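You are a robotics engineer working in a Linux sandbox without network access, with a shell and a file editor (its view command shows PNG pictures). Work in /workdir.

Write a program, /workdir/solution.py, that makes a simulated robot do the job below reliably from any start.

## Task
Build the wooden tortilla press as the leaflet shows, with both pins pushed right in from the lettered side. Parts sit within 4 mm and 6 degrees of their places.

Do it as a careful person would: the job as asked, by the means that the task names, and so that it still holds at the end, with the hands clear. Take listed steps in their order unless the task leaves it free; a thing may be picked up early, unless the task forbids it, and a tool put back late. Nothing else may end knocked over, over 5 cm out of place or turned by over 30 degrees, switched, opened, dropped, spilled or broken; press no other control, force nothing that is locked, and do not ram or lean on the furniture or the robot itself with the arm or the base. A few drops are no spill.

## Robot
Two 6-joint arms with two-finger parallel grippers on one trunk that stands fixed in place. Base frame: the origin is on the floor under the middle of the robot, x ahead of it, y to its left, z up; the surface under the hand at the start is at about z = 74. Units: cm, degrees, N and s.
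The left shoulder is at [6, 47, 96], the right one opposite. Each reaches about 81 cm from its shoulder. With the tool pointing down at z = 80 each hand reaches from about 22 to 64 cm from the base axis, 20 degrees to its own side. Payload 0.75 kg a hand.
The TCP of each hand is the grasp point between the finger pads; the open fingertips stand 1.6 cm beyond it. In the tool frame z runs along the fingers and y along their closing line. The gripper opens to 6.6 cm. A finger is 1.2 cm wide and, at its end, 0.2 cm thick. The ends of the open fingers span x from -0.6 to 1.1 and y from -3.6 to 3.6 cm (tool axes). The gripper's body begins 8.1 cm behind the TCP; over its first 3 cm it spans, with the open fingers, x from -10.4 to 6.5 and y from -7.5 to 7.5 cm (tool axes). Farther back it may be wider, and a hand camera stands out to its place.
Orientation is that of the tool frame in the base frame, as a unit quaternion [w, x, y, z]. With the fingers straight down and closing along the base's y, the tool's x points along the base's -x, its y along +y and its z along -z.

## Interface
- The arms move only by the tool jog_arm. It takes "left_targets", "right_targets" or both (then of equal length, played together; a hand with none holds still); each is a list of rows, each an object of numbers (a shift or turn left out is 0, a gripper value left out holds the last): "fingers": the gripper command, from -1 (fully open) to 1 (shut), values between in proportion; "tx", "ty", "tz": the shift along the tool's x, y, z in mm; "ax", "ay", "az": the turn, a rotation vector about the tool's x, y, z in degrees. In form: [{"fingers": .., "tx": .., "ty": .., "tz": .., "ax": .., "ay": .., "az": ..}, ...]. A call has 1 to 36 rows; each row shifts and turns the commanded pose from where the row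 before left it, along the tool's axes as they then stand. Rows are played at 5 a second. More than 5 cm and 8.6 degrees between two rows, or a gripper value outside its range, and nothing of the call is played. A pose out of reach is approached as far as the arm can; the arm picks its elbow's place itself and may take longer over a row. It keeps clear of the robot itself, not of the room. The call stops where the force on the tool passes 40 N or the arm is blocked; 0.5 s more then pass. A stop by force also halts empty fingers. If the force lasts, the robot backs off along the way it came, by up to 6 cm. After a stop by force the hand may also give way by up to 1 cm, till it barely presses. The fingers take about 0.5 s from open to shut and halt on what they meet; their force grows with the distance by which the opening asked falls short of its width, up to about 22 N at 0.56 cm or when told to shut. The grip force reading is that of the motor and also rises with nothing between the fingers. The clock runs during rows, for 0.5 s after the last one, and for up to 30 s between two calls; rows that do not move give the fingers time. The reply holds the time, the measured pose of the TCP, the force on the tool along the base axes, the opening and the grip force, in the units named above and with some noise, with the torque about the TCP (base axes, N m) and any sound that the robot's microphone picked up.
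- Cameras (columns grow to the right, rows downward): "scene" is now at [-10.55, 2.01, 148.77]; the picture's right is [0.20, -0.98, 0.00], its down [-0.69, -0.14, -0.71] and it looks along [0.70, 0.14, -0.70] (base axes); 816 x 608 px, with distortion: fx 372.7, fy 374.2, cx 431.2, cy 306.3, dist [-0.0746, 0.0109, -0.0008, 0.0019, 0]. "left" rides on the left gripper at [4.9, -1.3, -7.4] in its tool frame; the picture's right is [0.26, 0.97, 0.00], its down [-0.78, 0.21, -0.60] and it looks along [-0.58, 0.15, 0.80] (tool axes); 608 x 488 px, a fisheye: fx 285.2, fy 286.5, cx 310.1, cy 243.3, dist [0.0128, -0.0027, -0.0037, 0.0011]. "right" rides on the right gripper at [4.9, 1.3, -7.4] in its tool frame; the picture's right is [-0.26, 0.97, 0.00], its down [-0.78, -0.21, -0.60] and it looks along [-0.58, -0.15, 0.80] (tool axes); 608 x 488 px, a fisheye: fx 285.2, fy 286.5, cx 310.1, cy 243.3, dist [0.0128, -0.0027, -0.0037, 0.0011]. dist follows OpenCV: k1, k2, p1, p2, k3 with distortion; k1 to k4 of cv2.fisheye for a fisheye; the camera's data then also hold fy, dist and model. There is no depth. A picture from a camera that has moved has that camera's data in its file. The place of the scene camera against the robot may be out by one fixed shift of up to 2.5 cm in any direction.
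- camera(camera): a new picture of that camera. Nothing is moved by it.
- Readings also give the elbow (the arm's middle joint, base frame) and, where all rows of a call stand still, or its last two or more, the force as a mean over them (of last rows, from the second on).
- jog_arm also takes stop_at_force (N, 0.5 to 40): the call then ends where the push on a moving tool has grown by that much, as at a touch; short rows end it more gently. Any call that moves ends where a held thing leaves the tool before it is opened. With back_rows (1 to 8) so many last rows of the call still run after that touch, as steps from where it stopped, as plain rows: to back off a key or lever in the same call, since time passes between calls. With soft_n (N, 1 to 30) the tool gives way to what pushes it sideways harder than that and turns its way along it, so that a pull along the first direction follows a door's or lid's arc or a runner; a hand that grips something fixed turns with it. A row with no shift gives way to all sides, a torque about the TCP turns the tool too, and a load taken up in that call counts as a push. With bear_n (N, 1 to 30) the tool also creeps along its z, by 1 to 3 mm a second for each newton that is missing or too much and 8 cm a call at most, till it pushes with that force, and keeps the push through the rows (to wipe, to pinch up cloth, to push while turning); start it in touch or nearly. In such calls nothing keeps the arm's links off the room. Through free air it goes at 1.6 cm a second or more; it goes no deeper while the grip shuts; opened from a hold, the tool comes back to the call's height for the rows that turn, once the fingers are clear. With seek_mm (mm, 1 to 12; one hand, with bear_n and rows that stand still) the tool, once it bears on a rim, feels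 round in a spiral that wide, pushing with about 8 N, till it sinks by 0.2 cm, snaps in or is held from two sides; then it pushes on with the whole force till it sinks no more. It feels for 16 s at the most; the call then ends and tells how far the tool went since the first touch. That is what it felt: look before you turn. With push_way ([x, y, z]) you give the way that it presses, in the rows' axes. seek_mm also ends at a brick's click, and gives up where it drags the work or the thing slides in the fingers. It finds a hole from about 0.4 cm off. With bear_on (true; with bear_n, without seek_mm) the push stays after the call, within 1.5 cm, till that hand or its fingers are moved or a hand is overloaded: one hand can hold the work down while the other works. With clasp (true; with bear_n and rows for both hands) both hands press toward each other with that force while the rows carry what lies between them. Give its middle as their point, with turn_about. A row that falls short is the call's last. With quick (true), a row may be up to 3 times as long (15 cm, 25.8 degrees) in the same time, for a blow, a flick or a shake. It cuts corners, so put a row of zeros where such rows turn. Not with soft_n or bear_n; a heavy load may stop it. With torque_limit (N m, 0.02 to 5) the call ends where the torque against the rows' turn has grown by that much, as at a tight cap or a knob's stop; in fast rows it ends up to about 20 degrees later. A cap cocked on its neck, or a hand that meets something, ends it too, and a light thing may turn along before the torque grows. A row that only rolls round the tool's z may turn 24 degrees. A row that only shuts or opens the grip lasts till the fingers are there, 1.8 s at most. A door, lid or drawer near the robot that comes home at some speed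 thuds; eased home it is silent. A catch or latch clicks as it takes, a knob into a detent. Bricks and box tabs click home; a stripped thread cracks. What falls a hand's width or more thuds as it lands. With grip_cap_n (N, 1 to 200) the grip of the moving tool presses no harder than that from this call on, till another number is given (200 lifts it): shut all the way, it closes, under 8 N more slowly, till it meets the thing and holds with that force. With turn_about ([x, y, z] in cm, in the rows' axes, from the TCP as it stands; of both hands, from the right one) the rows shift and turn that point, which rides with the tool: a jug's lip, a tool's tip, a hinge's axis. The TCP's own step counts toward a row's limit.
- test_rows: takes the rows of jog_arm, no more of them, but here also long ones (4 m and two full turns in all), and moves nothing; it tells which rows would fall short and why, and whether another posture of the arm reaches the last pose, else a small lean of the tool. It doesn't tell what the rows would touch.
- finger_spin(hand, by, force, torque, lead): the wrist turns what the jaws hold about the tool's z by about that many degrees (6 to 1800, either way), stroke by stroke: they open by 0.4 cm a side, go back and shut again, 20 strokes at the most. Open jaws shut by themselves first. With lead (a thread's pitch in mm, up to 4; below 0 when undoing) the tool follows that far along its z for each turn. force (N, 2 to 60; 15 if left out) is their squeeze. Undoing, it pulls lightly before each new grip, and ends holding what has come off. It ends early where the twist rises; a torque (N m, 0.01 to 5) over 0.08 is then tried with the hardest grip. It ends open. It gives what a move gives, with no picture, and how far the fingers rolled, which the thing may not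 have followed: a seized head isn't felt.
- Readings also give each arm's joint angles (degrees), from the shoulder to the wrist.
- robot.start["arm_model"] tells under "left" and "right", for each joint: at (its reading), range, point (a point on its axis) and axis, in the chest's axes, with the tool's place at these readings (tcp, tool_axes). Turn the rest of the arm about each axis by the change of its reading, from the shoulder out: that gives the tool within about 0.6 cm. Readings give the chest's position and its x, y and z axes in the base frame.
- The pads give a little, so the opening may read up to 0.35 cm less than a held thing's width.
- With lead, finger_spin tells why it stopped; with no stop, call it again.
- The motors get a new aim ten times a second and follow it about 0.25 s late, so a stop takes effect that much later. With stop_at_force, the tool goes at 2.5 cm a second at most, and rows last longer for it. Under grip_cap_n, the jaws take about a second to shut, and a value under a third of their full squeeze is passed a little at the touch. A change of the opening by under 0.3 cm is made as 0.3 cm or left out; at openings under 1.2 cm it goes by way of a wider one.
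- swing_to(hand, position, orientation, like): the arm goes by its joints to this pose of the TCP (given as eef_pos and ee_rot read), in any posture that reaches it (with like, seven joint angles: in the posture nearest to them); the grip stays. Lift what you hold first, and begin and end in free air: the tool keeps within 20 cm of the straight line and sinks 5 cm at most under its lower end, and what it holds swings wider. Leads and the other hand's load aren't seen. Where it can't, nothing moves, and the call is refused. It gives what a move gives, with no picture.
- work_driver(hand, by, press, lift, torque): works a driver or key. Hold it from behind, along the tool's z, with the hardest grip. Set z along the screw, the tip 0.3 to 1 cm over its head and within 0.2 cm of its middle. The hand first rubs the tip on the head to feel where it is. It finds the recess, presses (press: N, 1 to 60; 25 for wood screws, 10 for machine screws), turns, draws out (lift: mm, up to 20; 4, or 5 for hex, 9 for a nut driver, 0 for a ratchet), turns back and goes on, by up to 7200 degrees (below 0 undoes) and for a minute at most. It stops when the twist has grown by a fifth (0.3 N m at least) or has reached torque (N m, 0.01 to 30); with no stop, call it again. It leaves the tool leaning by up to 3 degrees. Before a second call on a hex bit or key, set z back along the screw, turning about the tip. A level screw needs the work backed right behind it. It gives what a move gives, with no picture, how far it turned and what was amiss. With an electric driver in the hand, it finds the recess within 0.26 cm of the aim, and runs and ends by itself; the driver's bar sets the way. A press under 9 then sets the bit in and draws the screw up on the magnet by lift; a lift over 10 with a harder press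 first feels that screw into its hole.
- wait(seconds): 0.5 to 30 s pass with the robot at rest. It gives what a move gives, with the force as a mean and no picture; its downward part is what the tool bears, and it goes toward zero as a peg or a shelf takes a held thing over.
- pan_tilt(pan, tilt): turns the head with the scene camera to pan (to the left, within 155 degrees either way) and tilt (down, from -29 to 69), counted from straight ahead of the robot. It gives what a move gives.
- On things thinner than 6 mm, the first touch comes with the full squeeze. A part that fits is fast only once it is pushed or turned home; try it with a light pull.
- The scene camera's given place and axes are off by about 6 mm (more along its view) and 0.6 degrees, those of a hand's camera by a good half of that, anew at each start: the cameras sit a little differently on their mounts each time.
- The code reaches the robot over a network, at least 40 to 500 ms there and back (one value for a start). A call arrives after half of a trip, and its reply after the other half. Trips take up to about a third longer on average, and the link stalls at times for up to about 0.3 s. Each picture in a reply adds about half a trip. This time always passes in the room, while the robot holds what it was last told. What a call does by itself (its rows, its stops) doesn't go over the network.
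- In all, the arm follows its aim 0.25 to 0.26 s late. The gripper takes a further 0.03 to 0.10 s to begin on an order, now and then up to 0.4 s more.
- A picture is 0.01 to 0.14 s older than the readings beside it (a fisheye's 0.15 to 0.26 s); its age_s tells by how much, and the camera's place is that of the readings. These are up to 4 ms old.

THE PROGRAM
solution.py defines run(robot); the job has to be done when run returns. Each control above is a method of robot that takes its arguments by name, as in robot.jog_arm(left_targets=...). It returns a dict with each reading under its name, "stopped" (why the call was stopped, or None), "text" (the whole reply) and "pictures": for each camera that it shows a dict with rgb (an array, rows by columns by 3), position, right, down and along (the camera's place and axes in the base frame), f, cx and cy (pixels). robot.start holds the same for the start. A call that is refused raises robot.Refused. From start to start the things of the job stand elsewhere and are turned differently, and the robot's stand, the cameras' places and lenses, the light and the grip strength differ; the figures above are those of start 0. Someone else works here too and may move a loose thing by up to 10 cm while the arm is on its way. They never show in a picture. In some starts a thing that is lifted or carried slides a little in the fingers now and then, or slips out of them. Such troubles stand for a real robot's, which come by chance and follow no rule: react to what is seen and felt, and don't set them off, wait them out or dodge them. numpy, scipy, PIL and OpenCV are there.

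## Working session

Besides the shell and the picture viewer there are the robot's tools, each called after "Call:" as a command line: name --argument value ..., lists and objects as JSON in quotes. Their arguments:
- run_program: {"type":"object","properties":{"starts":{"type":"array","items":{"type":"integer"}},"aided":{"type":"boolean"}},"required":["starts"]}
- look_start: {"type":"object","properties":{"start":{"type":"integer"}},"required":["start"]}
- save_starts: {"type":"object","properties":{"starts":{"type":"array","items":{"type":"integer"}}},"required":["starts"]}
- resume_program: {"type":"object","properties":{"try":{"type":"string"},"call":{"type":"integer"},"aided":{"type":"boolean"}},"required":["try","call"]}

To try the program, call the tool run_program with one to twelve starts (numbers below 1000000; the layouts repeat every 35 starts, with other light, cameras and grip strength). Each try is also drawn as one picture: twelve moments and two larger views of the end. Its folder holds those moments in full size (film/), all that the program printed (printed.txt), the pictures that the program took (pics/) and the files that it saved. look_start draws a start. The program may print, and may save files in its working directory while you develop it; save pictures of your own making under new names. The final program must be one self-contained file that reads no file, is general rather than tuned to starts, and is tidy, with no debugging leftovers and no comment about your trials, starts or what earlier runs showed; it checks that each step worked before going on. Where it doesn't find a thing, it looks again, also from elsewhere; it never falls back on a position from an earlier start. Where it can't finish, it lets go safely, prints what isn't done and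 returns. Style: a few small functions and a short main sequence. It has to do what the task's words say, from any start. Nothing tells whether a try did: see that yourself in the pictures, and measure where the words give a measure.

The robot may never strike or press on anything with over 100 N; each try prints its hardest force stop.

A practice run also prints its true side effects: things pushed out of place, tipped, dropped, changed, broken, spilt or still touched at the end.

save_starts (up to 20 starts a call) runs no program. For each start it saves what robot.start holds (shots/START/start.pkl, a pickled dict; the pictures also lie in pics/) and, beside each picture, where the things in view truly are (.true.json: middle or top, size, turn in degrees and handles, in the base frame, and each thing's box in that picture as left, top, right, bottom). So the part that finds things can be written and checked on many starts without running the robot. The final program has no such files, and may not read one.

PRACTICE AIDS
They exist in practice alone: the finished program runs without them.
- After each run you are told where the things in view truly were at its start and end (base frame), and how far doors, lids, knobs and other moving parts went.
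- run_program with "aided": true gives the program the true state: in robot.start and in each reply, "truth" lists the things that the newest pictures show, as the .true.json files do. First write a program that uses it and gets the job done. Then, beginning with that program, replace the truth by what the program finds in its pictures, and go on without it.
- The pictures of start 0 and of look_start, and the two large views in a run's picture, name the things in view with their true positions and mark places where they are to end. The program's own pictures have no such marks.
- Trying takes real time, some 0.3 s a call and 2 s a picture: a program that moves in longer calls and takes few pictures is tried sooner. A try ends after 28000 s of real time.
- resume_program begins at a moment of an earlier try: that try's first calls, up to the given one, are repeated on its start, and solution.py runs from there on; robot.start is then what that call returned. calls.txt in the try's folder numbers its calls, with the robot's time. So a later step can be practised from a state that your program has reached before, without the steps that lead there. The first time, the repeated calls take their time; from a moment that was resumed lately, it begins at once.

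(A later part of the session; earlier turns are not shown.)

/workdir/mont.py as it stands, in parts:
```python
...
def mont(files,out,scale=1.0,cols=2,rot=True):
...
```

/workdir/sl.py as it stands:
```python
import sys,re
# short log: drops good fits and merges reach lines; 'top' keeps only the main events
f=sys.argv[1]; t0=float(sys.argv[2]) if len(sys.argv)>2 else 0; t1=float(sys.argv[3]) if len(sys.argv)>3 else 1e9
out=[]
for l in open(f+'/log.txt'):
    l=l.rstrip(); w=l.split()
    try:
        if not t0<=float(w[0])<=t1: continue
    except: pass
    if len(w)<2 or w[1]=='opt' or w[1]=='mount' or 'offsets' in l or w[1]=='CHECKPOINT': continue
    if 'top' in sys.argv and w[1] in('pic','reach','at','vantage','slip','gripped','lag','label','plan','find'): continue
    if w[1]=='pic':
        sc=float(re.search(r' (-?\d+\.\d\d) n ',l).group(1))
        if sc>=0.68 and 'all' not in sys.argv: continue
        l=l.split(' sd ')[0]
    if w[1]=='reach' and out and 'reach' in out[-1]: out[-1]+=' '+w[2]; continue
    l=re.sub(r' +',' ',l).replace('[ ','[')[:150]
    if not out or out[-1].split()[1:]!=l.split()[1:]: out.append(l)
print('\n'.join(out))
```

```bash
cd /workdir; python3 sl.py runs/018_start47 128 260 | cut -c1-170
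```

```text
 130.8 choose short post 2 0.83 left [61.46 11.16 73.99] [0.35 0. 6. 0. 30. 0. ] [-9.8 -3.15 1.2 0. 0. 0. ]
 147.2 reach 0.45 0.32 0.21 0.29 0.16 0.07
 154.5 gripped short post 2.13 2.20
 164.4 at [-5.23 -0.03 -0.11] [0.2 1. -0.8] base [38.23 6.08 -84.07]
 165.9 reach 0.20 0.07
 166.8 at [-4.32 0.01 -0.05] [0. 0.2 0.1] base [38.23 6.08 -84.09]
 168.8 at [-3.49 0.1 0.01] [-0.2 0.6 0.3] base [38.25 6.04 -84.05]
 171.4 pic 26 short post 0.58 n 50 e [-0.01 0.02 0.04 0.24 1.05 -0.05]
 171.4 at [-3.19 0.14 0.72] [-0.6 21. -1.1] base [38.27 6. -84.07]
 177.9 pic 27 short post 0.41 n 106 e [0.08 -0.2 0.03 -0.57 -0.36 0.99]
 177.9 at [-2.42 0.01 1.06] [-0.6 27.7 0.7] base [38.31 5.96 -84.14]
 188.0 pic 28 short post 0.45 n 105 e [0. -0.1 -0.03 -0.26 -0.07 0.33]
 188.0 at [-2.45 -0.12 1.53] [1.1 30.8 1.5] base [38.33 5.92 -84.33]
 207.9 pic 29 short post 0.41 n 67 e [0.04 0.07 -0.02 0.33 -0.24 -0.44]
 207.9 at [-2.29 -0.09 2.39] [0.1 44.2 0.1] base [38.37 5.82 -84.56]
 220.3 STOPPED stopped in row 19 (left hand): the force on the tool passed its limit at 40 N (the readings are from after the stop); the commanded pos
 220.3 TROUBLE the left arm was stopped: stopped in row 19 (left hand): the force on the tool passed its limit at 40 N (the readings are from after th
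 225.1 TROUBLE short post 2 is not in
 233.5 lag left [-0.45 -0.97 1.96 2.05 -0.52 1.46] F [9.2 -3.9 -1.8] q [-27. 80. 14. -73. 123. 109.]
 233.5 pic 30 short post 0.23 n 121 e [-0.06 -0.01 -0. 0.56 -0.07 -1.82]
 233.5 pic 30 short post 0.31 n 121 e [-0.2 -0.01 -0.76 -0.48 -5.14 -0.09]
 235.3 SOUND ['heard: thud']
 237.7 lag left [-0.12 -2.2 2.37 2.3 -0.69 1.72] F [-3.2 1.3 0.6] q [-27. 78. 14. -76. 123. 102.]
 248.1 lag left [0.05 -2.17 0.91 -0.27 -0.21 -0.83] F [4.7 1.8 2.4] q [20. -11. 102. -3. 89. 16.]
 250.7 find short post 0.84 next 0.52 at [45. 0.3 78.3] up -0.1 yaw -16 err [0.19 -0.13 0.16 -0.41]
 250.7 TROUBLE the short post can't be moved to a better place
```

View /workdir/runs/018_start47/film.png

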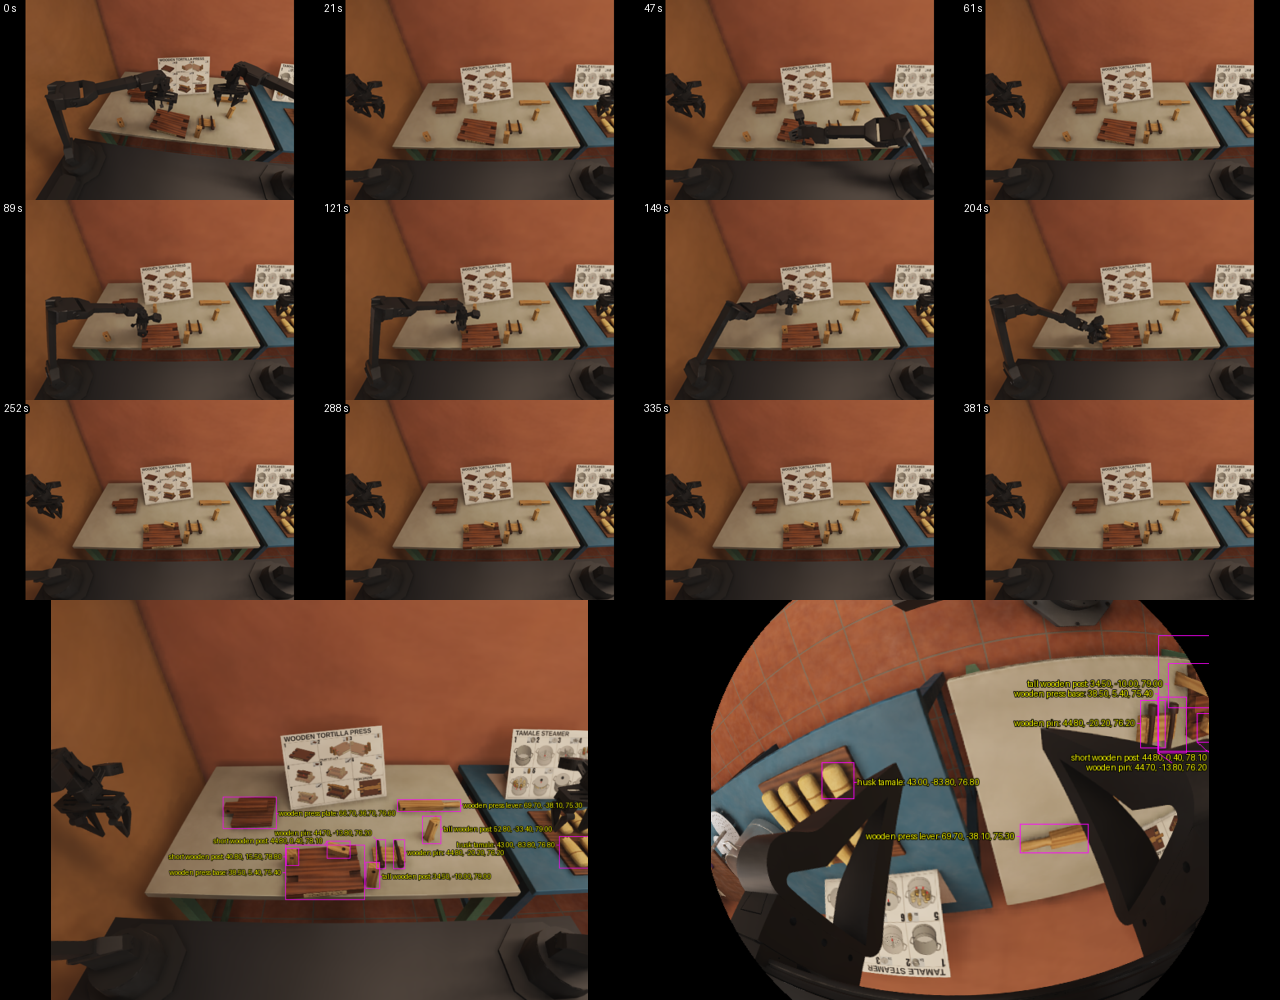

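```bash
cd /workdir; cat mont.py; cat t30.py; python3 mont.py runs/018_start47/d/0{24,25,26,27}.jpg 2>&1 | tail -1
```

```text
import sys,cv2,numpy as np
def mont(files,out,scale=1.0,cols=2,rot=True):
    ims=[]
    for f in files:
        im=cv2.imread(f) if isinstance(f,str) else f
        if rot and im.shape[1]==608: im=im[::-1,::-1]
        im=cv2.resize(im,None,fx=scale,fy=scale,interpolation=cv2.INTER_CUBIC)
        if isinstance(f,str): cv2.putText(im,f.split('/')[-1],(5,18),0,0.6,(0,255,255),1)
        ims.append(im)
    h=max(i.shape[0] for i in ims); w=max(i.shape[1] for i in ims)
    rows=(len(ims)+cols-1)//cols
    M=np.zeros((rows*h,cols*w,3),np.uint8)
    for k,i in enumerate(ims): M[k//cols*h:k//cols*h+i.shape[0],k%cols*w:k%cols*w+i.shape[1]]=i
    cv2.imwrite(out,M)
if __name__=='__main__':
    mont(sys.argv[4:],sys.argv[1],float(sys.argv[2]),int(sys.argv[3]))
import pickle,cv2,numpy as np,sys
import solution as S
ims=[]
for f in sys.argv[1:]:
    d=pickle.load(open(f,'rb')); pic=S.Picture(d['data'],d['table'])
    T=d['T']@S.pose6(d['error']); sh=S.SHAPES[d['kind']]
    oth=[(S.SHAPES[k] if isinstance(k,str) else (S.finger_shape(k,S.FINGER) if 0<k<7 else S.GRIPPER),U) for k,U in d['others']]
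    px=pic.outline(sh,T,oth)[0]
    c=(px.min(0)+px.max(0))/2; h=int((px.max(0)-px.min(0)).max()/2+15); K=900/(2*h)
    M=np.float32([[-K,0,450+K*c[0]],[0,-K,450+K*c[1]]])
    im=cv2.warpAffine((255*(d['data']['rgb'][...,::-1]/255.)**0.55).astype(np.uint8),M,(900,900),flags=cv2.INTER_CUBIC)
    for p in px@M[:,:2].T+M[:,2]: cv2.circle(im,(int(p[0]),int(p[1])),2,(0,255,0),-1)
    ims.append(im)
cv2.imwrite('tmp/v.jpg',np.hstack(ims),[1,90])
ValueError: could not convert string to float: 'runs/018_start47/d/025.jpg'
```

```bash
cd /workdir; cat > m.sh <<'E'
#!/bin/bash
# m.sh RUN n n n ... -> tmp/v.jpg
r=$1; shift; fs=""; for n in "$@"; do fs="$fs runs/$r/d/$(printf %03d $n).jpg"; done
python3 mont.py tmp/v.jpg ${SC:-0.6} ${COLS:-2} $fs
E
chmod +x m.sh; ./m.sh 018_start47 24 25 26 27
```

```text
(no output)
```

View /workdir/tmp/v.jpg

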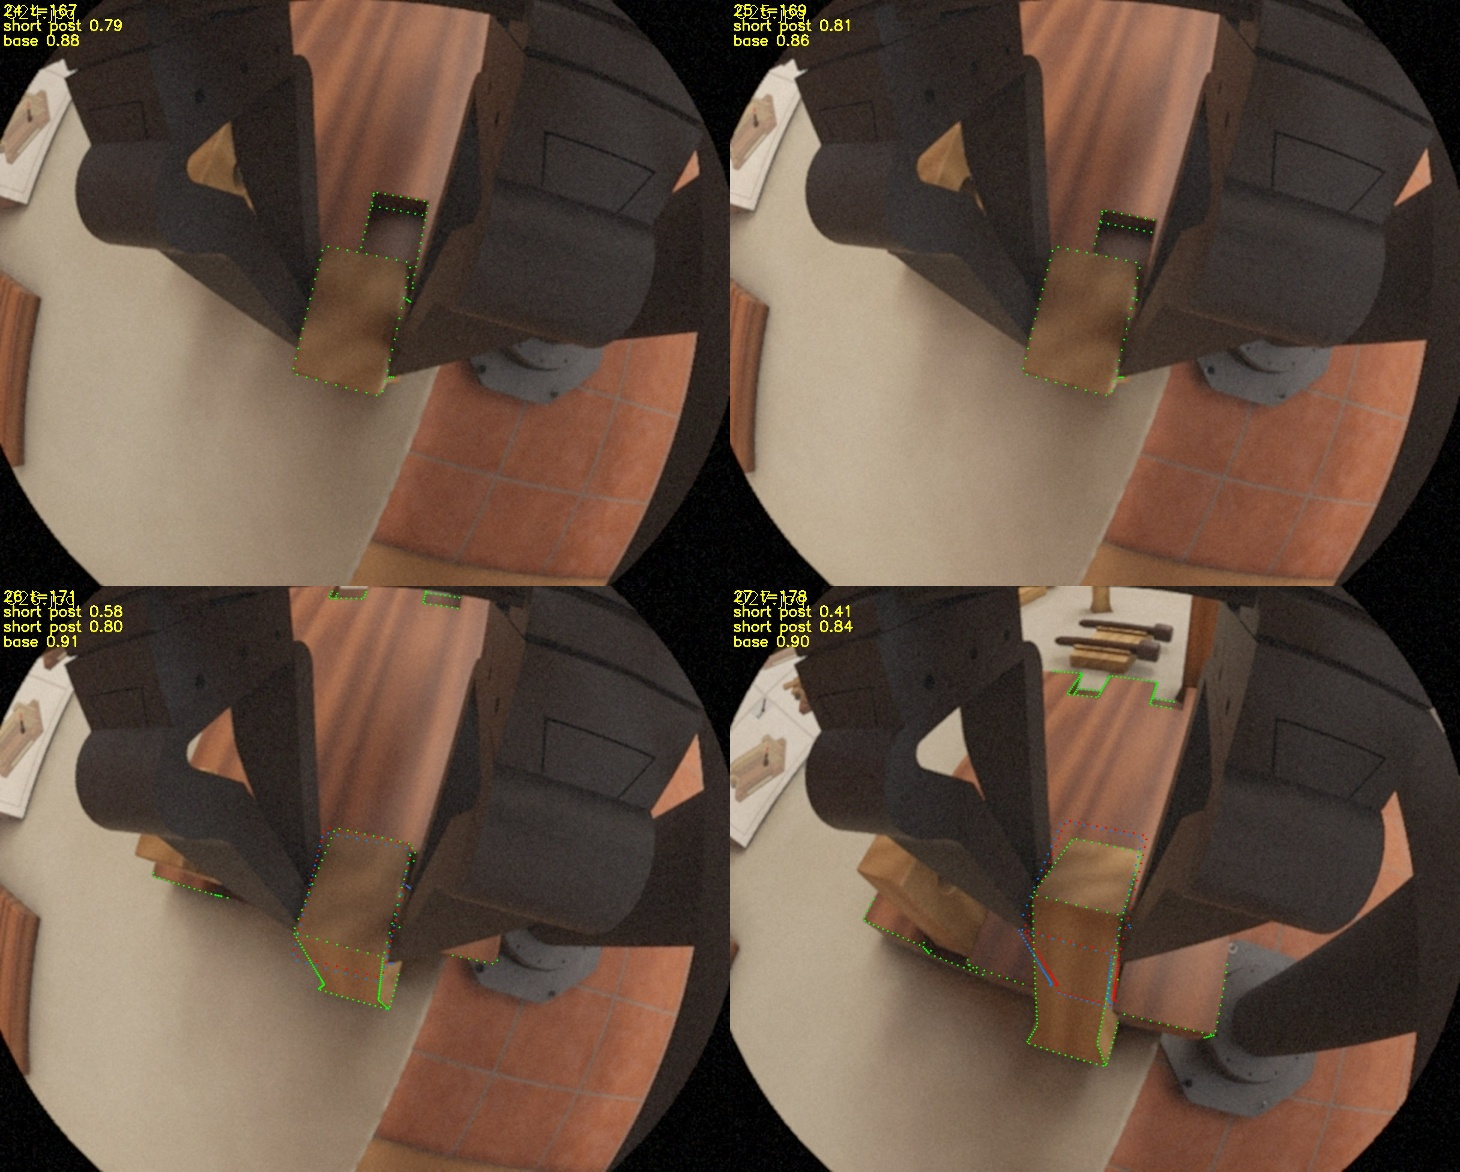

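```bash
cd /workdir; for s in 47 48 49 50 51 52 53 54 55 56 57 58; do echo "$s caught: $(grep CAUGHT runs/018_start$s/log.txt | awk '{print $3,$4,$5,$6}' | sort | uniq -c | tr -s ' ' | tr '\n' ';') seated: $(grep -c SEATED runs/018_start$s/log.txt)"; done; python3 sl.py runs/018_start48 0 30 | cut -c1-150;  python3 sl.py runs/018_start48 198 320 | cut -c1-150
```

```text
47 caught:  seated: 1
48 caught:  seated: 3
49 caught:  seated: 1
50 caught:  9 pin 1 6.80 ; 1 pin 1 9 ; 1 plate 3.50 ; seated: 9
51 caught:  seated: 3
52 caught:  seated: 10
53 caught:  15 lever 3.30 ; 1 tall post 2 3.80; seated: 11
54 caught:  5 tall post 1 3.80; seated: 3
55 caught:  1 pin 1 6.80 ; seated: 9
56 caught:  seated: 0
57 caught:  seated: 7
58 caught:  seated: 0
 0.0 left mount 0.90 [0.08 -0.11 -0.34 -0.07 -0.01 0.07]
 0.0 right mount 0.92 [-0.27 0.22 0.35 0.05 0. -0.04]
 8.6 find base 0.90 next 0.46 at [46.6 -2.6 75.4] up 1.0 yaw 95 err [1.27 0.16 -0.01 -0.97]
 8.6 find leaflet 0.62 next 0.51 at [81.7 -0.5 87.3] up 1.0 yaw -3 err None
 8.6 find pin rest 0.84 next 0.00 at [46.2 -38.4 74.8] up 1.0 yaw -114 err [0.67 0.04 0.05 -0.58]
 8.6 find plate 0.90 next 0.75 at [55. 26.2 76.6] up 1.0 yaw 19 err [1.18 -0.25 -0.01 -0.61]
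 8.6 find lever 0.87 next 0.77 at [76.1 -37.2 75.3] up 1.0 yaw 146 err [-0.26 0.21 0. -0.2 ]
 8.6 find tall post 0.95 next 0.76 at [38.6 -22.5 79. ] up 1.0 yaw -21 err [0.95 0.19 0.05 -2.91]
 8.6 find short post 0.92 next 0.92 at [39.2 30.7 77.6] up 1.0 yaw 52 err [1.48 0.3 0.05 -0.79]
 8.6 find pin 0.90 next 0.89 at [44.7 -41.1 76.2] up 1.0 yaw -24 err [0.59 0.11 -0. -0.85]
 8.6 find tall post 0.77 next 0.72 at [38.1 20.8 79. ] up 1.0 yaw 35 err [0.45 43.47 0.05 53.1 ]
 8.6 find short post 0.76 next 0.66 at [58.6 -26.8 77.7] up 1.0 yaw 20 err [21.81 -47.16 0.05 -16.23]
 8.6 find pin 0.89 next 0.52 at [47.2 -35.1 76.2] up 1.0 yaw -24 err [0.55 0.15 -0. -0.81]
 8.6 vantage left [37.23 -1.41 85.95 -0. -35. -0. ]
 27.1 pic 1 tall post 0.55 n 152 e [-0.06 0.12 -0. -0.02 -0.05 -4.36]
 27.1 pic 1 tall post 0.59 n 152 e [0.1 0.21 -0.13 -0.17 0.04 -5.6 ]
 27.1 pic 1 tall post 0.60 n 152 e [0.11 0.21 -0.14 -0.19 0.04 -5.72]
 27.1 label 1 0.07 0.49
 27.1 vantage left [48.63 5.39 85.95 -31.94 -24.51 -101.31]
 198.9 choose short post 2 4.97 right [57.52 -27.59 74. ] [0.35 0. 6.4 0. -30. 0. ] [-9.8 -3.15 1.2 -0. 0. 180. ]
 211.2 reach 0.12 0.06
 214.6 gripped short post 2.11 2.20
 226.2 pic 29 short post 0.65 n 132 e [0. 0.01 0.01 0.01 -0.02 -0.06]
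 226.2 at [-5.11 -0.58 -0.78] [0.6 0.2 0.5] base [38.2 0.22 -91.9 ]
 228.7 reach 0.36 0.26 0.54
 232.0 lag right [0.06 -0.16 -1.48 -0.02 0.82 0.4 ] F [0.8 0.8 -1.6] q [61. 76. 22. 19. 53. -35.]
 232.0 reach 1.15
 232.0 at [-4.93 0.1 0.94] [-0.7 -0.5 -0.4] base [38.21 0.19 -91.73]
 233.7 reach 0.25 0.07
 234.8 pic 31 short post 0.67 n 126 e [-0.03 -0. 0.03 0.02 0.26 -0.02]
 234.8 at [-4.32 -0.08 0.25] [0.5 0. 0.2] base [38.21 0.22 -91.92]
 236.3 reach 0.13 0.13 0.07
 238.5 at [-4.24 -0.08 0.03] [0.5 -0.2 0.2] base [38.21 0.26 -92.04]
 242.2 at [-3.05 -0.07 0.08] [0.1 0.2 0.1] base [38.2 0.24 -92.12]
 246.1 pic 34 short post 0.67 n 103 e [-0.02 0.01 0.02 0.08 0.17 -0.01]
 246.1 at [-1.24 -0.06 0.15] [0.3 0.2 -0.1] base [38.21 0.26 -92.07]
 249.2 pic 35 short post 0.65 n 93 e [-0. 0.01 0.02 0.03 -0.24 0.1 ]
 249.2 at [0.05 -0.06 0.15] [0.1 -0.5 -0. ] base [38.24 0.26 -91.98]
 253.2 pic 36 short post 0.63 n 90 e [0.04 0.03 0.01 -0.01 -0.07 -0.21]
 253.2 SEATED short post 2 [0. 0. -0.] [-0. -0. 0.]
 259.6 choose tall post 1 0.00 right [37.19 -23.2 74.02] [0.4 0. 9. 0. -0. 0. ] [9.8 3.15 1.2 0. 0. 180. ]
 271.5 reach 0.23 0.08 0.13
 276.0 gripped tall post 2.14 2.20
 284.6 at [5.35 -0.08 0.06] [0.1 -0.1 0.1] base [38.19 0.25 -92.02]
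 286.2 reach 0.12 0.09 0.05
 288.4 at [4.34 -0. -0.09] [0.1 -0.1 -0.3] base [38.19 0.24 -92. ]
 290.7 at [3. -0. -0.11] [-0.1 -0.1 -0.2] base [38.21 0.23 -92.02]
 293.3 at [1.29 -0.01 -0.08] [0.1 0.2 -0.5] base [38.22 0.23 -92. ]
 295.8 at [0.07 0.04 -0.09] [0.3 0.7 -0.3] base [38.2 0.23 -92. ]
 299.8 SEATED tall post 1 [-0.04 0.03 -0.02] [-0.2 0. 0.1]
 304.8 choose tall post 2 0.96 left [36.64 20.23 73.99] [0.33 0. 8.77 0. 35. 0. ] [9.8 -3.15 1.2 -0. 0. 180. ]
 314.3 pic 48 tall post 0.59 n 69 e [-0.07 0.19 0.03 1.56 -0.55 -0.72]
 314.3 pic 48 tall post 0.59 n 69 e [-0.05 0.19 0.04 1.56 -0.64 -1.27]
 314.3 pic 48 tall post 0.59 n 69 e [-0.05 0.2 0.04 1.56 -0.65 -1.33]
 314.3 TROUBLE the tall post is not where it was
```

```bash
cd /workdir; SC=0.7 ./m.sh 018_start48 0 27 28 48
```

```text
(no output)
```

View /workdir/tmp/v.jpg

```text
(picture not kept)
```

```bash
cd /workdir; python3 sl.py runs/018_start49 60 330 | cut -c1-130
```

```text
 69.4 plan base here inf best 12.28 onward 13.68
 69.4 hop tall post right [33.98 -3.66] [25.98 -23.66]
 90.9 reach 0.13 0.06
 94.5 gripped tall post 2.15 2.20
 106.5 reach 0.18
 112.6 plan base here inf best 12.26 onward 13.37
 112.6 drag base left [10.2 0. 3.2 0. -0. 180. ] [39.93 20.82 74.58] [29.93 -1.18 89.58] 12
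 132.2 reach 0.13 0.09
 135.7 gripped base 3.76 3.90
 139.2 slip [-0. -0.05 0.2 0.63 0.21 0.09]
 144.5 slip [-0.02 -0.05 0.27 0.37 0.3 0.12]
 147.8 slip [-0.03 -0.05 0.28 0.36 0.68 0.01]
 153.0 plan base here 12.27 best 12.27 onward 12.27
 153.0 choose short post 1 0.66 left [25.37 43.06 74. ] [0.35 0. 6. 0. 30. 0. ] [-9.8 3.15 1.2 0. 0. 0. ]
 165.5 reach 0.12 0.10
 168.9 gripped short post 2.15 2.20
 181.4 at [-5.27 0.02 -0.11] [0.2 -0.1 -0.3] base [29.86 -0.62 89.99]
 183.6 reach 0.13 0.07
 184.7 at [-4.45 -0.01 0.09] [0.1 -0.1 -0.2] base [29.84 -0.61 90.01]
 186.2 reach 0.07
 186.2 at [-4.32 0.05 -0. ] [0.3 -0.5 -0.2] base [29.85 -0.6 90.01]
 189.5 at [-2.86 0.09 0. ] [-0.2 -0.2 0. ] base [29.84 -0.61 90.06]
 192.7 at [-1.21 0.08 -0.02] [-0.1 0.2 0.2] base [29.84 -0.63 90.03]
 195.1 at [0.03 0.12 -0.06] [-0.2 0.8 0.2] base [29.87 -0.64 90.01]
 199.1 SEATED short post 1 [-0.04 0.02 -0.01] [-0. -0. 0.4]
 205.8 pic 27 tall post 0.63 n 209 e [-0.79 -0.05 -0.01 0.18 -0.24 -1.18]
 205.8 choose short post 2 1.26 left [58.02 27.28 74.02] [0.35 0. 6. 0. 30. 0. ] [-9.8 -3.15 1.2 0. 0. 0. ]
 219.1 reach 0.17 0.37 0.40 0.25
 224.7 gripped short post 2.15 2.20
 242.9 at [-5.4 0.22 -0.65] [0.6 0.1 -0.6] base [29.86 -0.64 89.95]
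 245.4 reach 0.60 0.32 0.04
 247.7 at [-4.36 -0. -0.08] [0.1 -0.2 0.4] base [29.86 -0.63 89.94]
 251.4 at [-2.79 0.09 -0.09] [0.2 -0.3 0.3] base [29.85 -0.63 89.95]
 254.8 TROUBLE the base is not where it was
 262.1 lag left [0.11 0.31 -1.25 0.59 0.87 -0.51] F [-7.1 14.4 1. ] q [-63. 75. 25. -17. 54. -151.]
 262.1 TROUBLE short post 2 is not in
 278.7 reach 0.11
 298.8 find base 0.83 next 0.37 at [29.8 -0.7 75.4] up 1.0 yaw -90 err [0.02 0.1 0.02 -0.2 ]
 298.8 choose short post 2 1.22 left [58. 27.61 74.03] [0.35 0. 6. 0. 30. 0. ] [-9.8 -3.15 1.2 0. 0. 0. ]
 310.2 lag left [0.06 -0.79 1.58 -0.04 -0.7 -0.37] F [1.6 -0.6 2.2] q [-31. 61. 48. 29. 76. 72.]
 313.1 reach 0.33 0.30 0.62 0.18 0.23 0.22 0.16
 322.4 gripped short post 2.15 2.20
 327.0 STOPPED stopped in row 5 (left hand): the held thing left the tool; the commanded pose is now the measured one [0.5, -0.6, 
 327.0 TROUBLE the left arm was stopped: stopped in row 5 (left hand): the held thing left the tool; the commanded pose is now the
```

```bash
cd /workdir; grep -h -E "find|label" runs/018_start49/log.txt | head -16 | cut -c1-120; head -c 1500 runs/018_start49/printed.txt; SC=0.45 COLS=3 ./m.sh 018_start49 0 33 34
```

```text
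   9.8   find base 0.85 next 0.42 at [38.4 20.2 75.4] up 1.0 yaw -105 err [-1.49 -0.42  0.02  0.89]
   9.8   find leaflet 0.54 next 0.53 at [ 57.6 -31.3  87.2] up 1.0 yaw 91 err None
   9.8   find pin rest 0.87 next 0.55 at [46.2 -9.2 74.8] up 1.0 yaw -72 err None
   9.8   find plate 0.94 next 0.75 at [48.2 55.  76.6] up 1.0 yaw 168 err [-2.21 -0.07 -0.01  0.  ]
   9.8   find lever 0.94 next 0.71 at [55.2  9.3 75.3] up 1.0 yaw -89 err [-1.84 -0.1  -0.   -0.73]
   9.8   find tall post 0.95 next 0.65 at [31.9 -4.  79. ] up 1.0 yaw -168 err [-1.88 -0.2   0.05 -0.91]
   9.8   find short post 0.95 next 0.75 at [55.8 27.  77.6] up 1.0 yaw -112 err [-1.99  0.03  0.05  2.78]
   9.8   find pin 0.95 next 0.94 at [ 47.1 -12.2  76.2] up 1.0 yaw 18 err [-1.77 -0.18 -0.    0.12]
   9.8   find tall post 0.90 next 0.58 at [23.  22.3 79. ] up 1.0 yaw -6 err [-2.05 -0.03  0.05 -1.73]
   9.8   find short post 0.92 next 0.50 at [23.1 42.6 77.6] up 1.0 yaw -60 err [-2.16 -0.05  0.05  1.53]
   9.8   find pin 0.94 next 0.62 at [45.1 -6.1 76.2] up 1.0 yaw 18 err [-1.83 -0.14 -0.    0.42]
  33.8   label -1 -0.11 0.32
 298.8   find base 0.83 next 0.37 at [29.8 -0.7 75.4] up 1.0 yaw -90 err [ 0.02  0.1   0.02 -0.2 ]
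 343.4   find short post 0.89 next 0.48 at [63.  24.3 75.4] up -0.1 yaw 13 err [ 0.2   0.27  0.05 -0.13]
the base is not where it was
short post 2 is not in
the left arm was stopped: stopped in row 5 (left hand): the held thing left the tool; the commanded pose is now the measured one
the short post can't be moved to a better place
the short post can't be moved to a better place
the short post can't be moved to a better place
the short post can't be moved to a better place
the short post can't be moved to a better place
the short post can't be moved to a better place
the short post can't be moved to a better place
the short post can't be moved to a better place
the short post can't be moved to a better place
the short post can't be moved to a better place
Not done: short post 2, tall post 1, tall post 2, plate, pin 1, lever, pin 2
```

View /workdir/tmp/v.jpg

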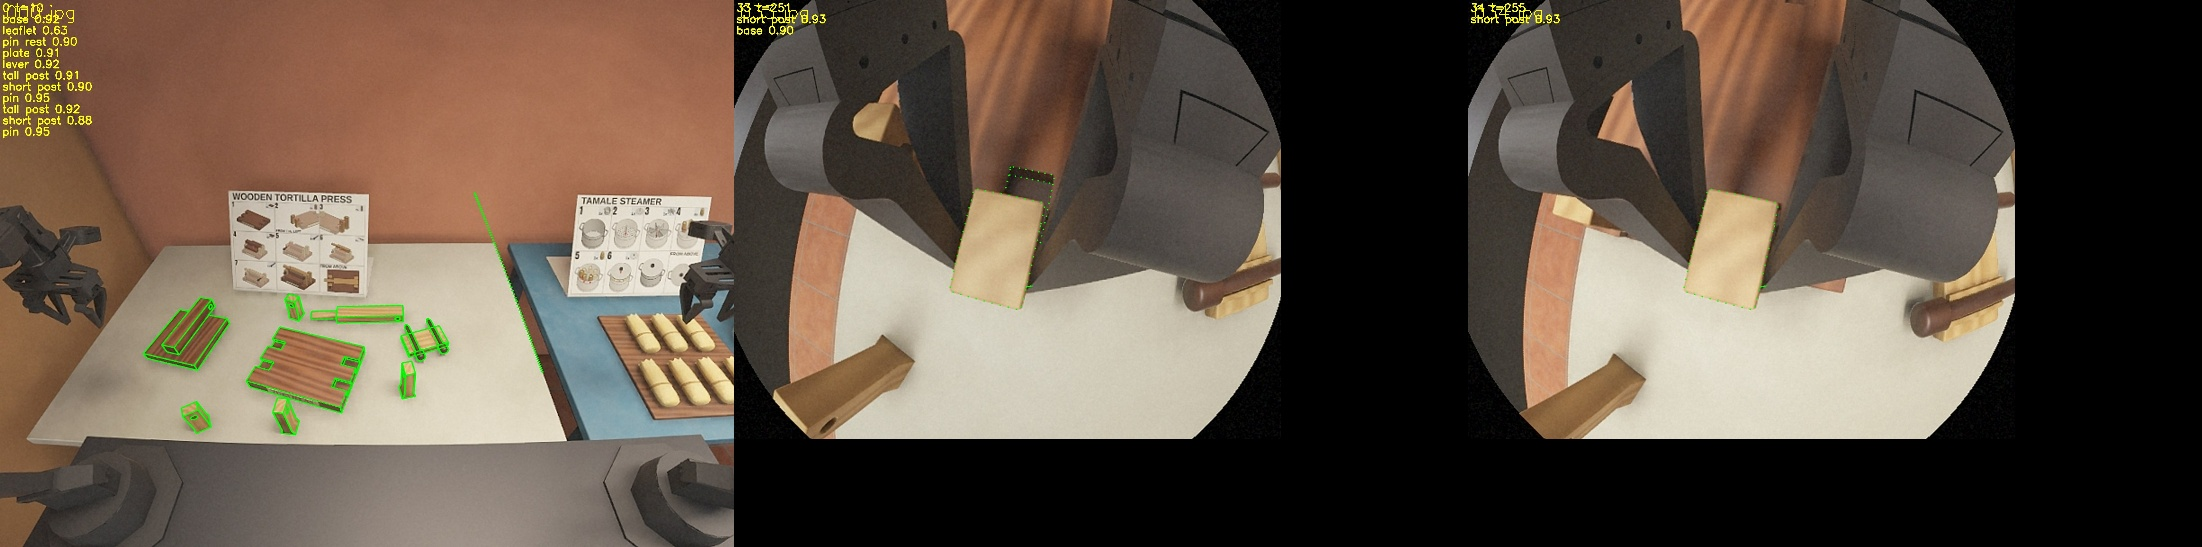

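```bash
cd /workdir; python3 sl.py runs/018_start50 0 2000 top | cut -c1-110 | uniq | head -50
```

```text
 0.0 left mount 0.85 [-0.13 -0.34 -0.3 -0.08 -0. 0.08]
 0.0 right mount 0.92 [-0.1 0.11 -0.16 0.05 0. -0.04]
 56.7 hop tall post right [38.13 -25.18] [34.13 -29.18]
 94.0 hop tall post right [32.29 -18.44] [32.29 -38.44]
 120.9 drag lever right [-3.6 0. 2. 0. -0. 0. ] [46.81 -7.35 -1.66] [36.81 -21.35 133.34] 11
 161.9 drag base left [10.21 0. 3.1 -23.49 0. 178.46] [51.93 12.06 155.13] [37.93 4.06 -84.87] 9
 207.9 choose short post 1 0.00 left [35.79 40.67 73.99] [-0.4 0. 6.2 0. -0. 180. ] [-9.8 3.15 1.2 -0. -0. -18
 243.5 SEATED short post 1 [-0.03 0. -0.01] [-0.1 -0.1 0.1]
 248.1 choose short post 2 0.00 left [43.9 30.76 74.07] [0.4 0. 6.2 0. -0. 0. ] [-9.8 -3.15 1.2 0. 0. 0. ]
 288.7 SEATED short post 2 [-0.11 -0.1 0.02] [-0.1 0.2 1.1]
 293.3 choose tall post 1 0.01 right [34.03 -29.32 74.02] [0.4 0. 9. 0. -0. 0. ] [9.8 3.15 1.2 0. 0. 180. ]
 335.5 SEATED tall post 1 [-0.03 -0.01 -0.01] [-0. 0. 0.3]
 340.7 choose tall post 2 0.00 right [32.36 -38.62 74.01] [0.4 0. 9. 0. -0. 0. ] [9.8 -3.15 1.2 0. 0. 180. ]
 379.7 SEATED tall post 2 [-0.14 -0.08 0.01] [0. 0.2 -0.4]
 385.0 choose plate 0.56 left [53.71 47.87 73.92] [-1.08 0. 4.16 -31.26 0. 177.27] [0. 0. 2.8 -0. -0. 0. ]
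 440.0 CAUGHT plate 3.50
 459.8 SEATED plate [-0.16 -0.06 0. ] [-0.1 0.3 0. ]
 471.6 choose pin 1 0.98 right [46.92 -20.75 76.19] [-1.01 0. 0.77 0. -10. 0. ] [-9.8 -4.25 6.5 23.51 23.51 87
 507.4 CAUGHT pin 1 9
 539.0 CAUGHT pin 1 6.80
 734.4 TROUBLE pin 1 does not go in
 739.4 SEATED pin 1 [0.19 -7.81 -0. ] [-0. -0. -0.]
 749.9 choose pin 1 0.00 left [26.82 13.98 80.69] [-1. 0.35 0.61 -30. -0. 0. ] [-9.8 -4.25 6.5 23.51 23.51 87.
 766.4 TROUBLE the fingers missed the pin
 779.0 choose pin 1 0.00 left [26.71 14.04 80.6 ] [-1. 0.35 0.61 -30. -0. 0. ] [-9.8 -4.25 6.5 23.51 23.51 87.
 793.8 TROUBLE the fingers missed the pin
 806.8 drag lever right [-3.6 0. 2. 0. -0. 0. ] [37.4 -21.5 134.04] [37.4 -23.5 134.04] 2
 835.5 choose lever 0.18 right [37.55 -23.66 73.99] [2.28 0. 1.86 0. 20. 0. ] [-1.55 0. 8. 0. 0. 0. ]
 888.2 SEATED lever [0.18 0.12 -0. ] [-0.6 0.3 0. ]
 901.0 choose pin 2 0.52 right [49. -14.56 76.16] [-1. 0. 0.7 0. -0. 0. ] [9.8 -4.25 9.3 0. 0. 90. ]
 969.2 SEATED pin 2 [-0.14 -0.01 0.01] [-0. 0. 0.]
 978.9 choose tall post 1 1.58 right [45.61 -3.42 75.65] [0. 0.39 8.9 -11.77 11.77 89.44] [9.8 3.15 1.2 -0. -0
1010.8 SEATED tall post 1 [0.14 0.09 -0.02] [0. -0.1 0.2]
1019.9 choose tall post 2 inf left [39.28 -4.03 75.48] [0.26 0. 9.31 0. -50. 0. ] [9.8 -3.15 1.2 0. 0. 0. ]
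1019.9 TROUBLE tall post 2 is out of reach
1029.8 choose tall post 2 inf left [39.28 -4.03 75.48] [0.26 0. 9.31 0. -50. 0. ] [9.8 -3.15 1.2 0. 0. 0. ]
1029.8 TROUBLE tall post 2 is out of reach
1041.4 real s 2091.10
```

```bash
cd /workdir; python3 sl.py runs/018_start51 0 2000 top | cut -c1-130 | head -24
```

```text
 0.0 left mount 0.93 [0.1 -0.28 -0.47 -0.04 -0.01 0.03]
 0.0 right mount 0.89 [-0.67 0.1 0.55 0.05 -0.01 -0.04]
 64.4 hop short post left [47.78 20.66] [47.78 24.66]
 102.5 drag base left [-10.2 0. 3.2 0. -0. 0. ] [35.42 2.42 -81.84] [39.42 4.42 -81.84] 3
 126.8 choose short post 1 0.00 left [39.89 38.81 74. ] [0.4 0. 6.2 0. -0. 0. ] [-9.8 3.15 1.2 0. 0. 0. ]
 163.0 SEATED short post 1 [-0.13 -0.03 0.03] [-0.2 0.2 2.3]
 167.9 choose short post 2 0.00 left [48.02 24.66 74.01] [-0.4 0. 6.2 0. -0. 180. ] [-9.8 -3.15 1.2 -0. -0. -180. ]
 206.0 SEATED short post 2 [-0.15 -0.04 0.02] [0.1 -0. 1.8]
 211.0 choose tall post 1 0.01 right [49.11 -11.78 74. ] [0.4 0. 9.03 0. -5. 0. ] [9.8 3.15 1.2 -0. 0. 180. ]
 249.4 SEATED tall post 1 [0.01 0.06 0. ] [-0.1 -0.1 0.1]
 254.9 choose tall post 2 5.07 left [58.03 1.4 74.01] [0.26 0. 8.69 0. 50. 0. ] [9.8 -3.15 1.2 0. -0. 180. ]
 334.7 TROUBLE the base is not where it was
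 341.0 TROUBLE tall post 2 is not in
 435.7 choose tall post 2 3.92 left [51.06 5.62 74.01] [0.33 0. 8.77 0. 35. 0. ] [9.8 -3.15 1.2 -0. 0. 180. ]
 470.8 TROUBLE the base is not where it was
 473.4 TROUBLE tall post 2 is not in
 503.7 choose tall post 2 3.34 left [51.39 4.93 74.29] [-0.36 0. 9.17 38.96 -0. 175.73] [9.8 -3.15 1.2 0. -0. -180. ]
 527.5 STOPPED stopped in row 17 (left hand): the force on the tool passed its limit at 40 N (the readings are from after the stop
 527.5 TROUBLE the left arm was stopped: stopped in row 17 (left hand): the force on the tool passed its limit at 40 N (the readin
 531.6 STOPPED stopped in row 12 (left hand): the force on the tool passed its limit at 40 N (the readings are from after the stop
 533.0 SOUND ['heard: thud']
 547.8 TROUBLE the tall post can't be moved to a better place
 662.9 real s 1135.22
```

```bash
cd /workdir; python3 sl.py runs/018_start50 440 600 | cut -c1-130 | grep -v reach
```

```text
 440.0 pic 86 short post 0.00 n 7 e [0. 0. 0. 0. 0. 0.]
 440.0 at [0.16 -0.08 3.63] [-0.1 4.6 0. ] base [38.84 4.83 -89.48] [-9.88 3.14] [-9.85 -3.12]
 440.0 CAUGHT plate 3.50
 443.2 pic 88 short post 0.00 n 12 e [0. 0. 0. 0. 0. 0.]
 443.2 at [0.08 0.02 4.51] [-0. 1.1 -0.3] base [38.83 4.82 -89.42] [-9.88 3.14] [-9.87 -3.13]
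 448.0 pic 90 short post 0.00 n 14 e [0. 0. 0. 0. 0. 0.]
 448.0 at [0.02 0.03 4.07] [0. 0.1 0. ] base [38.83 4.81 -89.46] [-9.88 3.14] [-9.86 -3.13]
 450.2 pic 92 short post 0.00 n 8 e [0. 0. 0. 0. 0. 0.]
 450.2 at [-0.04 -0.07 2.56] [0. 0.1 -0.1] base [38.85 4.81 -89.43] [-9.88 3.13] [-9.88 -3.12]
 452.5 pic 95 short post 0.00 n 11 e [0. 0. 0. 0. 0. 0.]
 452.5 pic 94 short post 0.00 n 8 e [0. 0. 0. 0. 0. 0.]
 452.5 at [-0.03 -0.06 1.18] [0. 0.3 -0.2] base [38.84 4.81 -89.4 ] [-9.88 3.13] [-9.9 -3.1]
 454.8 at [-0.07 -0.09 0.06] [0. 0.3 0.1] base [38.85 4.81 -89.42] [-9.8 3.18] [-9.91 -3.1 ]
 459.8 SEATED plate [-0.16 -0.06 0. ] [-0.1 0.3 0. ]
 471.6 choose pin 1 0.98 right [46.92 -20.75 76.19] [-1.01 0. 0.77 0. -10. 0. ] [-9.8 -4.25 6.5 23.51 23.51 87.75]
 485.9 gripped pin 2.05 2.20
 494.3 vantage left [34.11 27.78 100.61 -13.08 -17.05 -74.19]
 499.3 at [0.43 -10.69 0.15] [-0.8 -1. -1.2] base [38.85 4.9 -88.98] [-9.93 -3.12]
 501.6 at [0.02 -9.32 0.19] [-0. -0.2 -0.4] base [38.89 4.87 -88.83] [-9.9 -3.13]
 505.3 at [0.02 -9.29 0.05] [0.2 -0.1 -0.5] base [38.95 4.85 -88.74] [-9.89 -3.13]
 507.4 at [-0.06 -8.89 -0.04] [-0.1 0.5 -0.3] base [38.99 4.84 -88.78] [-9.91 -3.13]
 507.4 CAUGHT pin 1 9
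 509.5 at [0.09 -9.3 0.07] [-0.1 -0.1 -0.2] base [39. 4.84 -88.78] [-9.9 -3.13]
 511.1 at [-0.01 -9.26 0. ] [-0.1 0.2 0.2] base [39. 4.82 -88.75] [-9.9 -3.12]
 513.2 at [-0.11 -8.38 -0.03] [0. 0.5 -0.1] base [39.02 4.83 -88.74] [-9.9 -3.12]
 518.1 at [-0.06 -7.51 0.28] [-0.7 -1.2 0. ] base [39.08 4.86 -88.54] [-9.9 -3.15]
 523.0 at [-0.09 -7.43 0.31] [-0.7 0.2 0.1] base [39.1 4.89 -88.56] [-9.92 -3.17]
 527.7 at [-0.04 -7.36 0.26] [0.3 -0.1 -1. ] base [39.11 4.92 -88.56] [-9.93 -3.16]
 532.2 at [-0.07 -7.3 0.24] [-0. -0.1 -0.2] base [39.13 4.91 -88.44] [-9.93 -3.16]
 536.7 at [-0.06 -7.34 0.23] [-0.5 -0.3 0.3] base [39.15 4.92 -88.43] [-9.95 -3.16]
 539.0 at [-0.14 -6.75 0.15] [-0.2 -0.6 0.1] base [39.17 4.93 -88.35] [-9.95 -3.15]
 539.0 CAUGHT pin 1 6.80
 540.9 at [-0.11 -7.72 0.23] [0.3 0.3 -0.2] base [39.17 4.93 -88.32] [-9.96 -3.15]
 545.5 at [-0.05 -7.61 0.22] [0. -0.7 -0.1] base [39.19 4.93 -88.26] [-9.96 -3.15]
 550.2 at [-0.04 -7.57 0.19] [-0.2 -0.4 -0. ] base [39.2 4.94 -88.2 ] [-9.96 -3.15]
 554.9 at [-0.04 -7.4 0.23] [-0.3 0. 0.2] base [39.19 4.94 -88.25] [-9.98 -3.15]
 559.6 at [-0.04 -7.37 0.24] [-0.4 -0.6 0.4] base [39.2 4.94 -88.19] [-9.98 -3.15]
 563.3 at [-0.03 -7.39 0.25] [-0.4 -0.6 0.3] base [39.2 4.95 -88.17] [-9.98 -3.15]
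 565.9 at [-0.3 -6.75 -0.27] [-0. 1.3 0.2] base [39.21 4.97 -88.13] [-9.96 -3.14]
 565.9 CAUGHT pin 1 6.80
 568.5 lag right [-0.05 -0.29 -0.4 0.3 0.59 1.25] F [6.1 14.5 -3.5] q [72. 60. 57. 2. 30. 73.]
 568.5 at [-0.01 -7.42 0.19] [0.6 0.6 -1.3] base [39.2 4.96 -88.12] [-9.97 -3.14]
 571.3 lag right [0.07 -0.08 0.12 0.18 -0.02 -1.36] F [-3. -3. 4.2] q [72. 60. 57. 0. 29. 72.]
 573.5 at [-0.05 -7.58 0.26] [-0. -0.6 0.9] base [39.21 4.95 -88.1 ] [-9.99 -3.13]
 578.3 at [-0.01 -7.61 0.19] [-0.3 -0.5 0.3] base [39.23 4.95 -87.99] [-9.97 -3.12]
 583.0 at [-0. -7.59 0.18] [-0.6 0.1 0.5] base [39.24 4.94 -87.98] [-9.97 -3.12]
 587.6 at [-0.02 -7.41 0.19] [0.2 -0.2 0.2] base [39.25 4.94 -87.93] [-9.97 -3.12]
 592.3 at [0.02 -7.39 0.13] [-0.4 -0.2 0.7] base [39.25 4.93 -87.91] [-9.97 -3.11]
 594.7 at [-0.27 -6.9 -0.29] [-0.5 1.6 0.3] base [39.27 4.94 -87.86] [-9.97 -3.11]
 594.7 CAUGHT pin 1 6.80
 597.5 at [-0.02 -7.3 0.29] [0.5 1.6 -0.5] base [39.26 4.93 -87.91] [-10. -3.12]
```

```bash
cd /workdir; awk '$1>=459 && $1<=460 || $1>=499 && $1<=499.5|| $1>=539 && $1<=539.5' runs/018_start50/log.txt | cut -c1-140; ls runs/018_start50; grep -i -E "plate|post|base|pin" runs/018_start50/*.txt | grep -v log.txt | grep -v printed | grep -v calls | head
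```

```text
 459.8       pic 98 base 0.94 n 42 e [-0.05  0.04 -0.08 -0.56 -0.25  0.06] sd [0.04 0.03 0.04 0.35 0.29 0.15]
 459.8       pic 98 plate 0.88 n 221 e [-0.12 -0.16 -0.07  0.13  0.58  0.1 ] sd [0.01 0.01 0.01 0.09 0.15 0.06]
 459.8       pic 98 short post 0.90 n 47 e [ 0.11  0.07  0.02 -0.2  -0.03  0.35] sd [0.06 0.04 0.05 0.35 0.36 0.35]
 459.8       pic 98 short post 0.86 n 60 e [-0.   -0.02  0.01  0.11  0.1  -0.12] sd [0.04 0.04 0.04 0.29 0.27 0.3 ]
 459.8       pic 98 tall post 0.91 n 25 e [-0.02 -0.12 -0.02  0.02 -0.01 -0.09] sd [0.05 0.03 0.05 0.33 0.28 0.37]
 459.8       pic 98 tall post 0.86 n 69 e [ 0.01  0.1   0.03 -0.18  0.06 -0.23] sd [0.03 0.02 0.04 0.19 0.22 0.24]
 459.8       pic 99 base 0.91 n 187 e [ 0.01 -0.02  0.03 -0.03  0.09  0.03] sd [0.02 0.03 0.03 0.19 0.18 0.2 ]
 459.8       pic 99 plate 0.89 n 288 e [ 0.03  0.   -0.06 -0.07 -0.25 -0.15] sd [0.01 0.04 0.02 0.15 0.14 0.16]
 459.8       pic 99 short post 0.84 n 52 e [ 0.    0.   -0.04  0.04  0.09 -0.04] sd [0.05 0.06 0.03 0.36 0.35 0.38]
 459.8       pic 99 short post 0.83 n 98 e [ 0.    0.01  0.03 -0.09  0.04 -0.04] sd [0.03 0.05 0.03 0.28 0.24 0.31]
 459.8       pic 99 tall post 0.94 n 113 e [ 0.01 -0.01  0.01 -0.04  0.06  0.03] sd [0.03 0.06 0.03 0.32 0.21 0.36]
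 459.8       pic 99 tall post 0.91 n 154 e [ 0.   -0.02  0.    0.02 -0.02  0.08] sd [0.02 0.05 0.03 0.21 0.16 0.26]
 459.8 SEATED plate [-0.16 -0.06  0.  ] [-0.1  0.3  0. ]
 459.8 CHECKPOINT
 499.3       pic 104 pin 0.84 n 109 e [ 0.   -0.03 -0.01 -0.02  0.11 -0.36] sd [0.02 0.01 0.03 1.04 0.63 0.14]
 499.3       pic 105 base 0.89 n 243 e [-0.44  0.18 -0.3   0.25  0.6   0.58] sd [0.04 0.03 0.09 0.28 0.35 0.14]
 499.3       pic 105 short post 0.90 n 84 e [-0.05  0.05  0.01  0.44  0.12  0.02] sd [0.07 0.04 0.06 0.32 0.42 0.37]
 499.3       pic 105 short post 0.91 n 76 e [ 0.01 -0.01  0.02  0.18  0.1   0.01] sd [0.06 0.03 0.06 0.28 0.35 0.31]
 499.3       pic 104 short post 0.87 n 26 e [ 0.44  0.05 -0.14 -0.06  0.09  0.65] sd [0.08 0.2  0.05 0.47 0.6  0.54]
 499.3       pic 104 short post 0.80 n 54 e [-0.08 -0.36  0.06  0.12  0.25  0.09] sd [0.04 0.14 0.04 0.39 0.35 0.43]
 499.3       pic 105 pin 0.82 n 104 e [-0.37  0.09 -0.1  -0.25 -1.17 -0.24] sd [0.03 0.09 0.04 1.11 0.32 0.37]
 499.3     at [  0.43 -10.69   0.15] [-0.8 -1.  -1.2] base [ 38.85   4.9  -88.98] [-9.93 -3.12]
 539.0       pic 128 pin 0.82 n 95 e [ 0.   -0.01  0.03 -0.03 -0.26 -0.3 ] sd [0.02 0.01 0.03 1.17 0.51 0.14]
 539.0       pic 129 base 0.88 n 247 e [ 0.01  0.01 -0.    0.   -0.18 -0.01] sd [0.03 0.02 0.04 0.19 0.13 0.11]
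 539.0       pic 129 short post 0.92 n 83 e [ 0.01 -0.   -0.01  0.03  0.04  0.  ] sd [0.06 0.04 0.05 0.25 0.34 0.36]
 539.0       pic 129 short post 0.91 n 87 e [0.02 0.02 0.05 0.07 0.32 0.12] sd [0.05 0.03 0.04 0.24 0.25 0.32]
 539.0       pic 128 short post 0.91 n 27 e [ 0.14  0.02 -0.08 -0.08  0.07  0.33] sd [0.07 0.11 0.03 0.37 0.49 0.45]
 539.0       pic 128 short post 0.76 n 54 e [-0.03 -0.06 -0.04  0.14  0.27 -0.01] sd [0.04 0.09 0.03 0.33 0.34 0.39]
 539.0       pic 129 pin 0.81 n 65 e [-0.13  0.05 -0.03 -0.11 -1.24 -0.12] sd [0.04 0.07 0.03 1.22 0.38 0.36]
 539.0     at [-0.14 -6.75  0.15] [-0.2 -0.6  0.1] base [ 39.17   4.93 -88.35] [-9.95 -3.15]
 539.0   CAUGHT pin 1 6.80
calls.txt
d
film
film.png
log.txt
pics
printed.txt
solution.py
```

```bash
cd /workdir; SC=0.6 ./m.sh 018_start50 128 129
```

```text
(no output)
```

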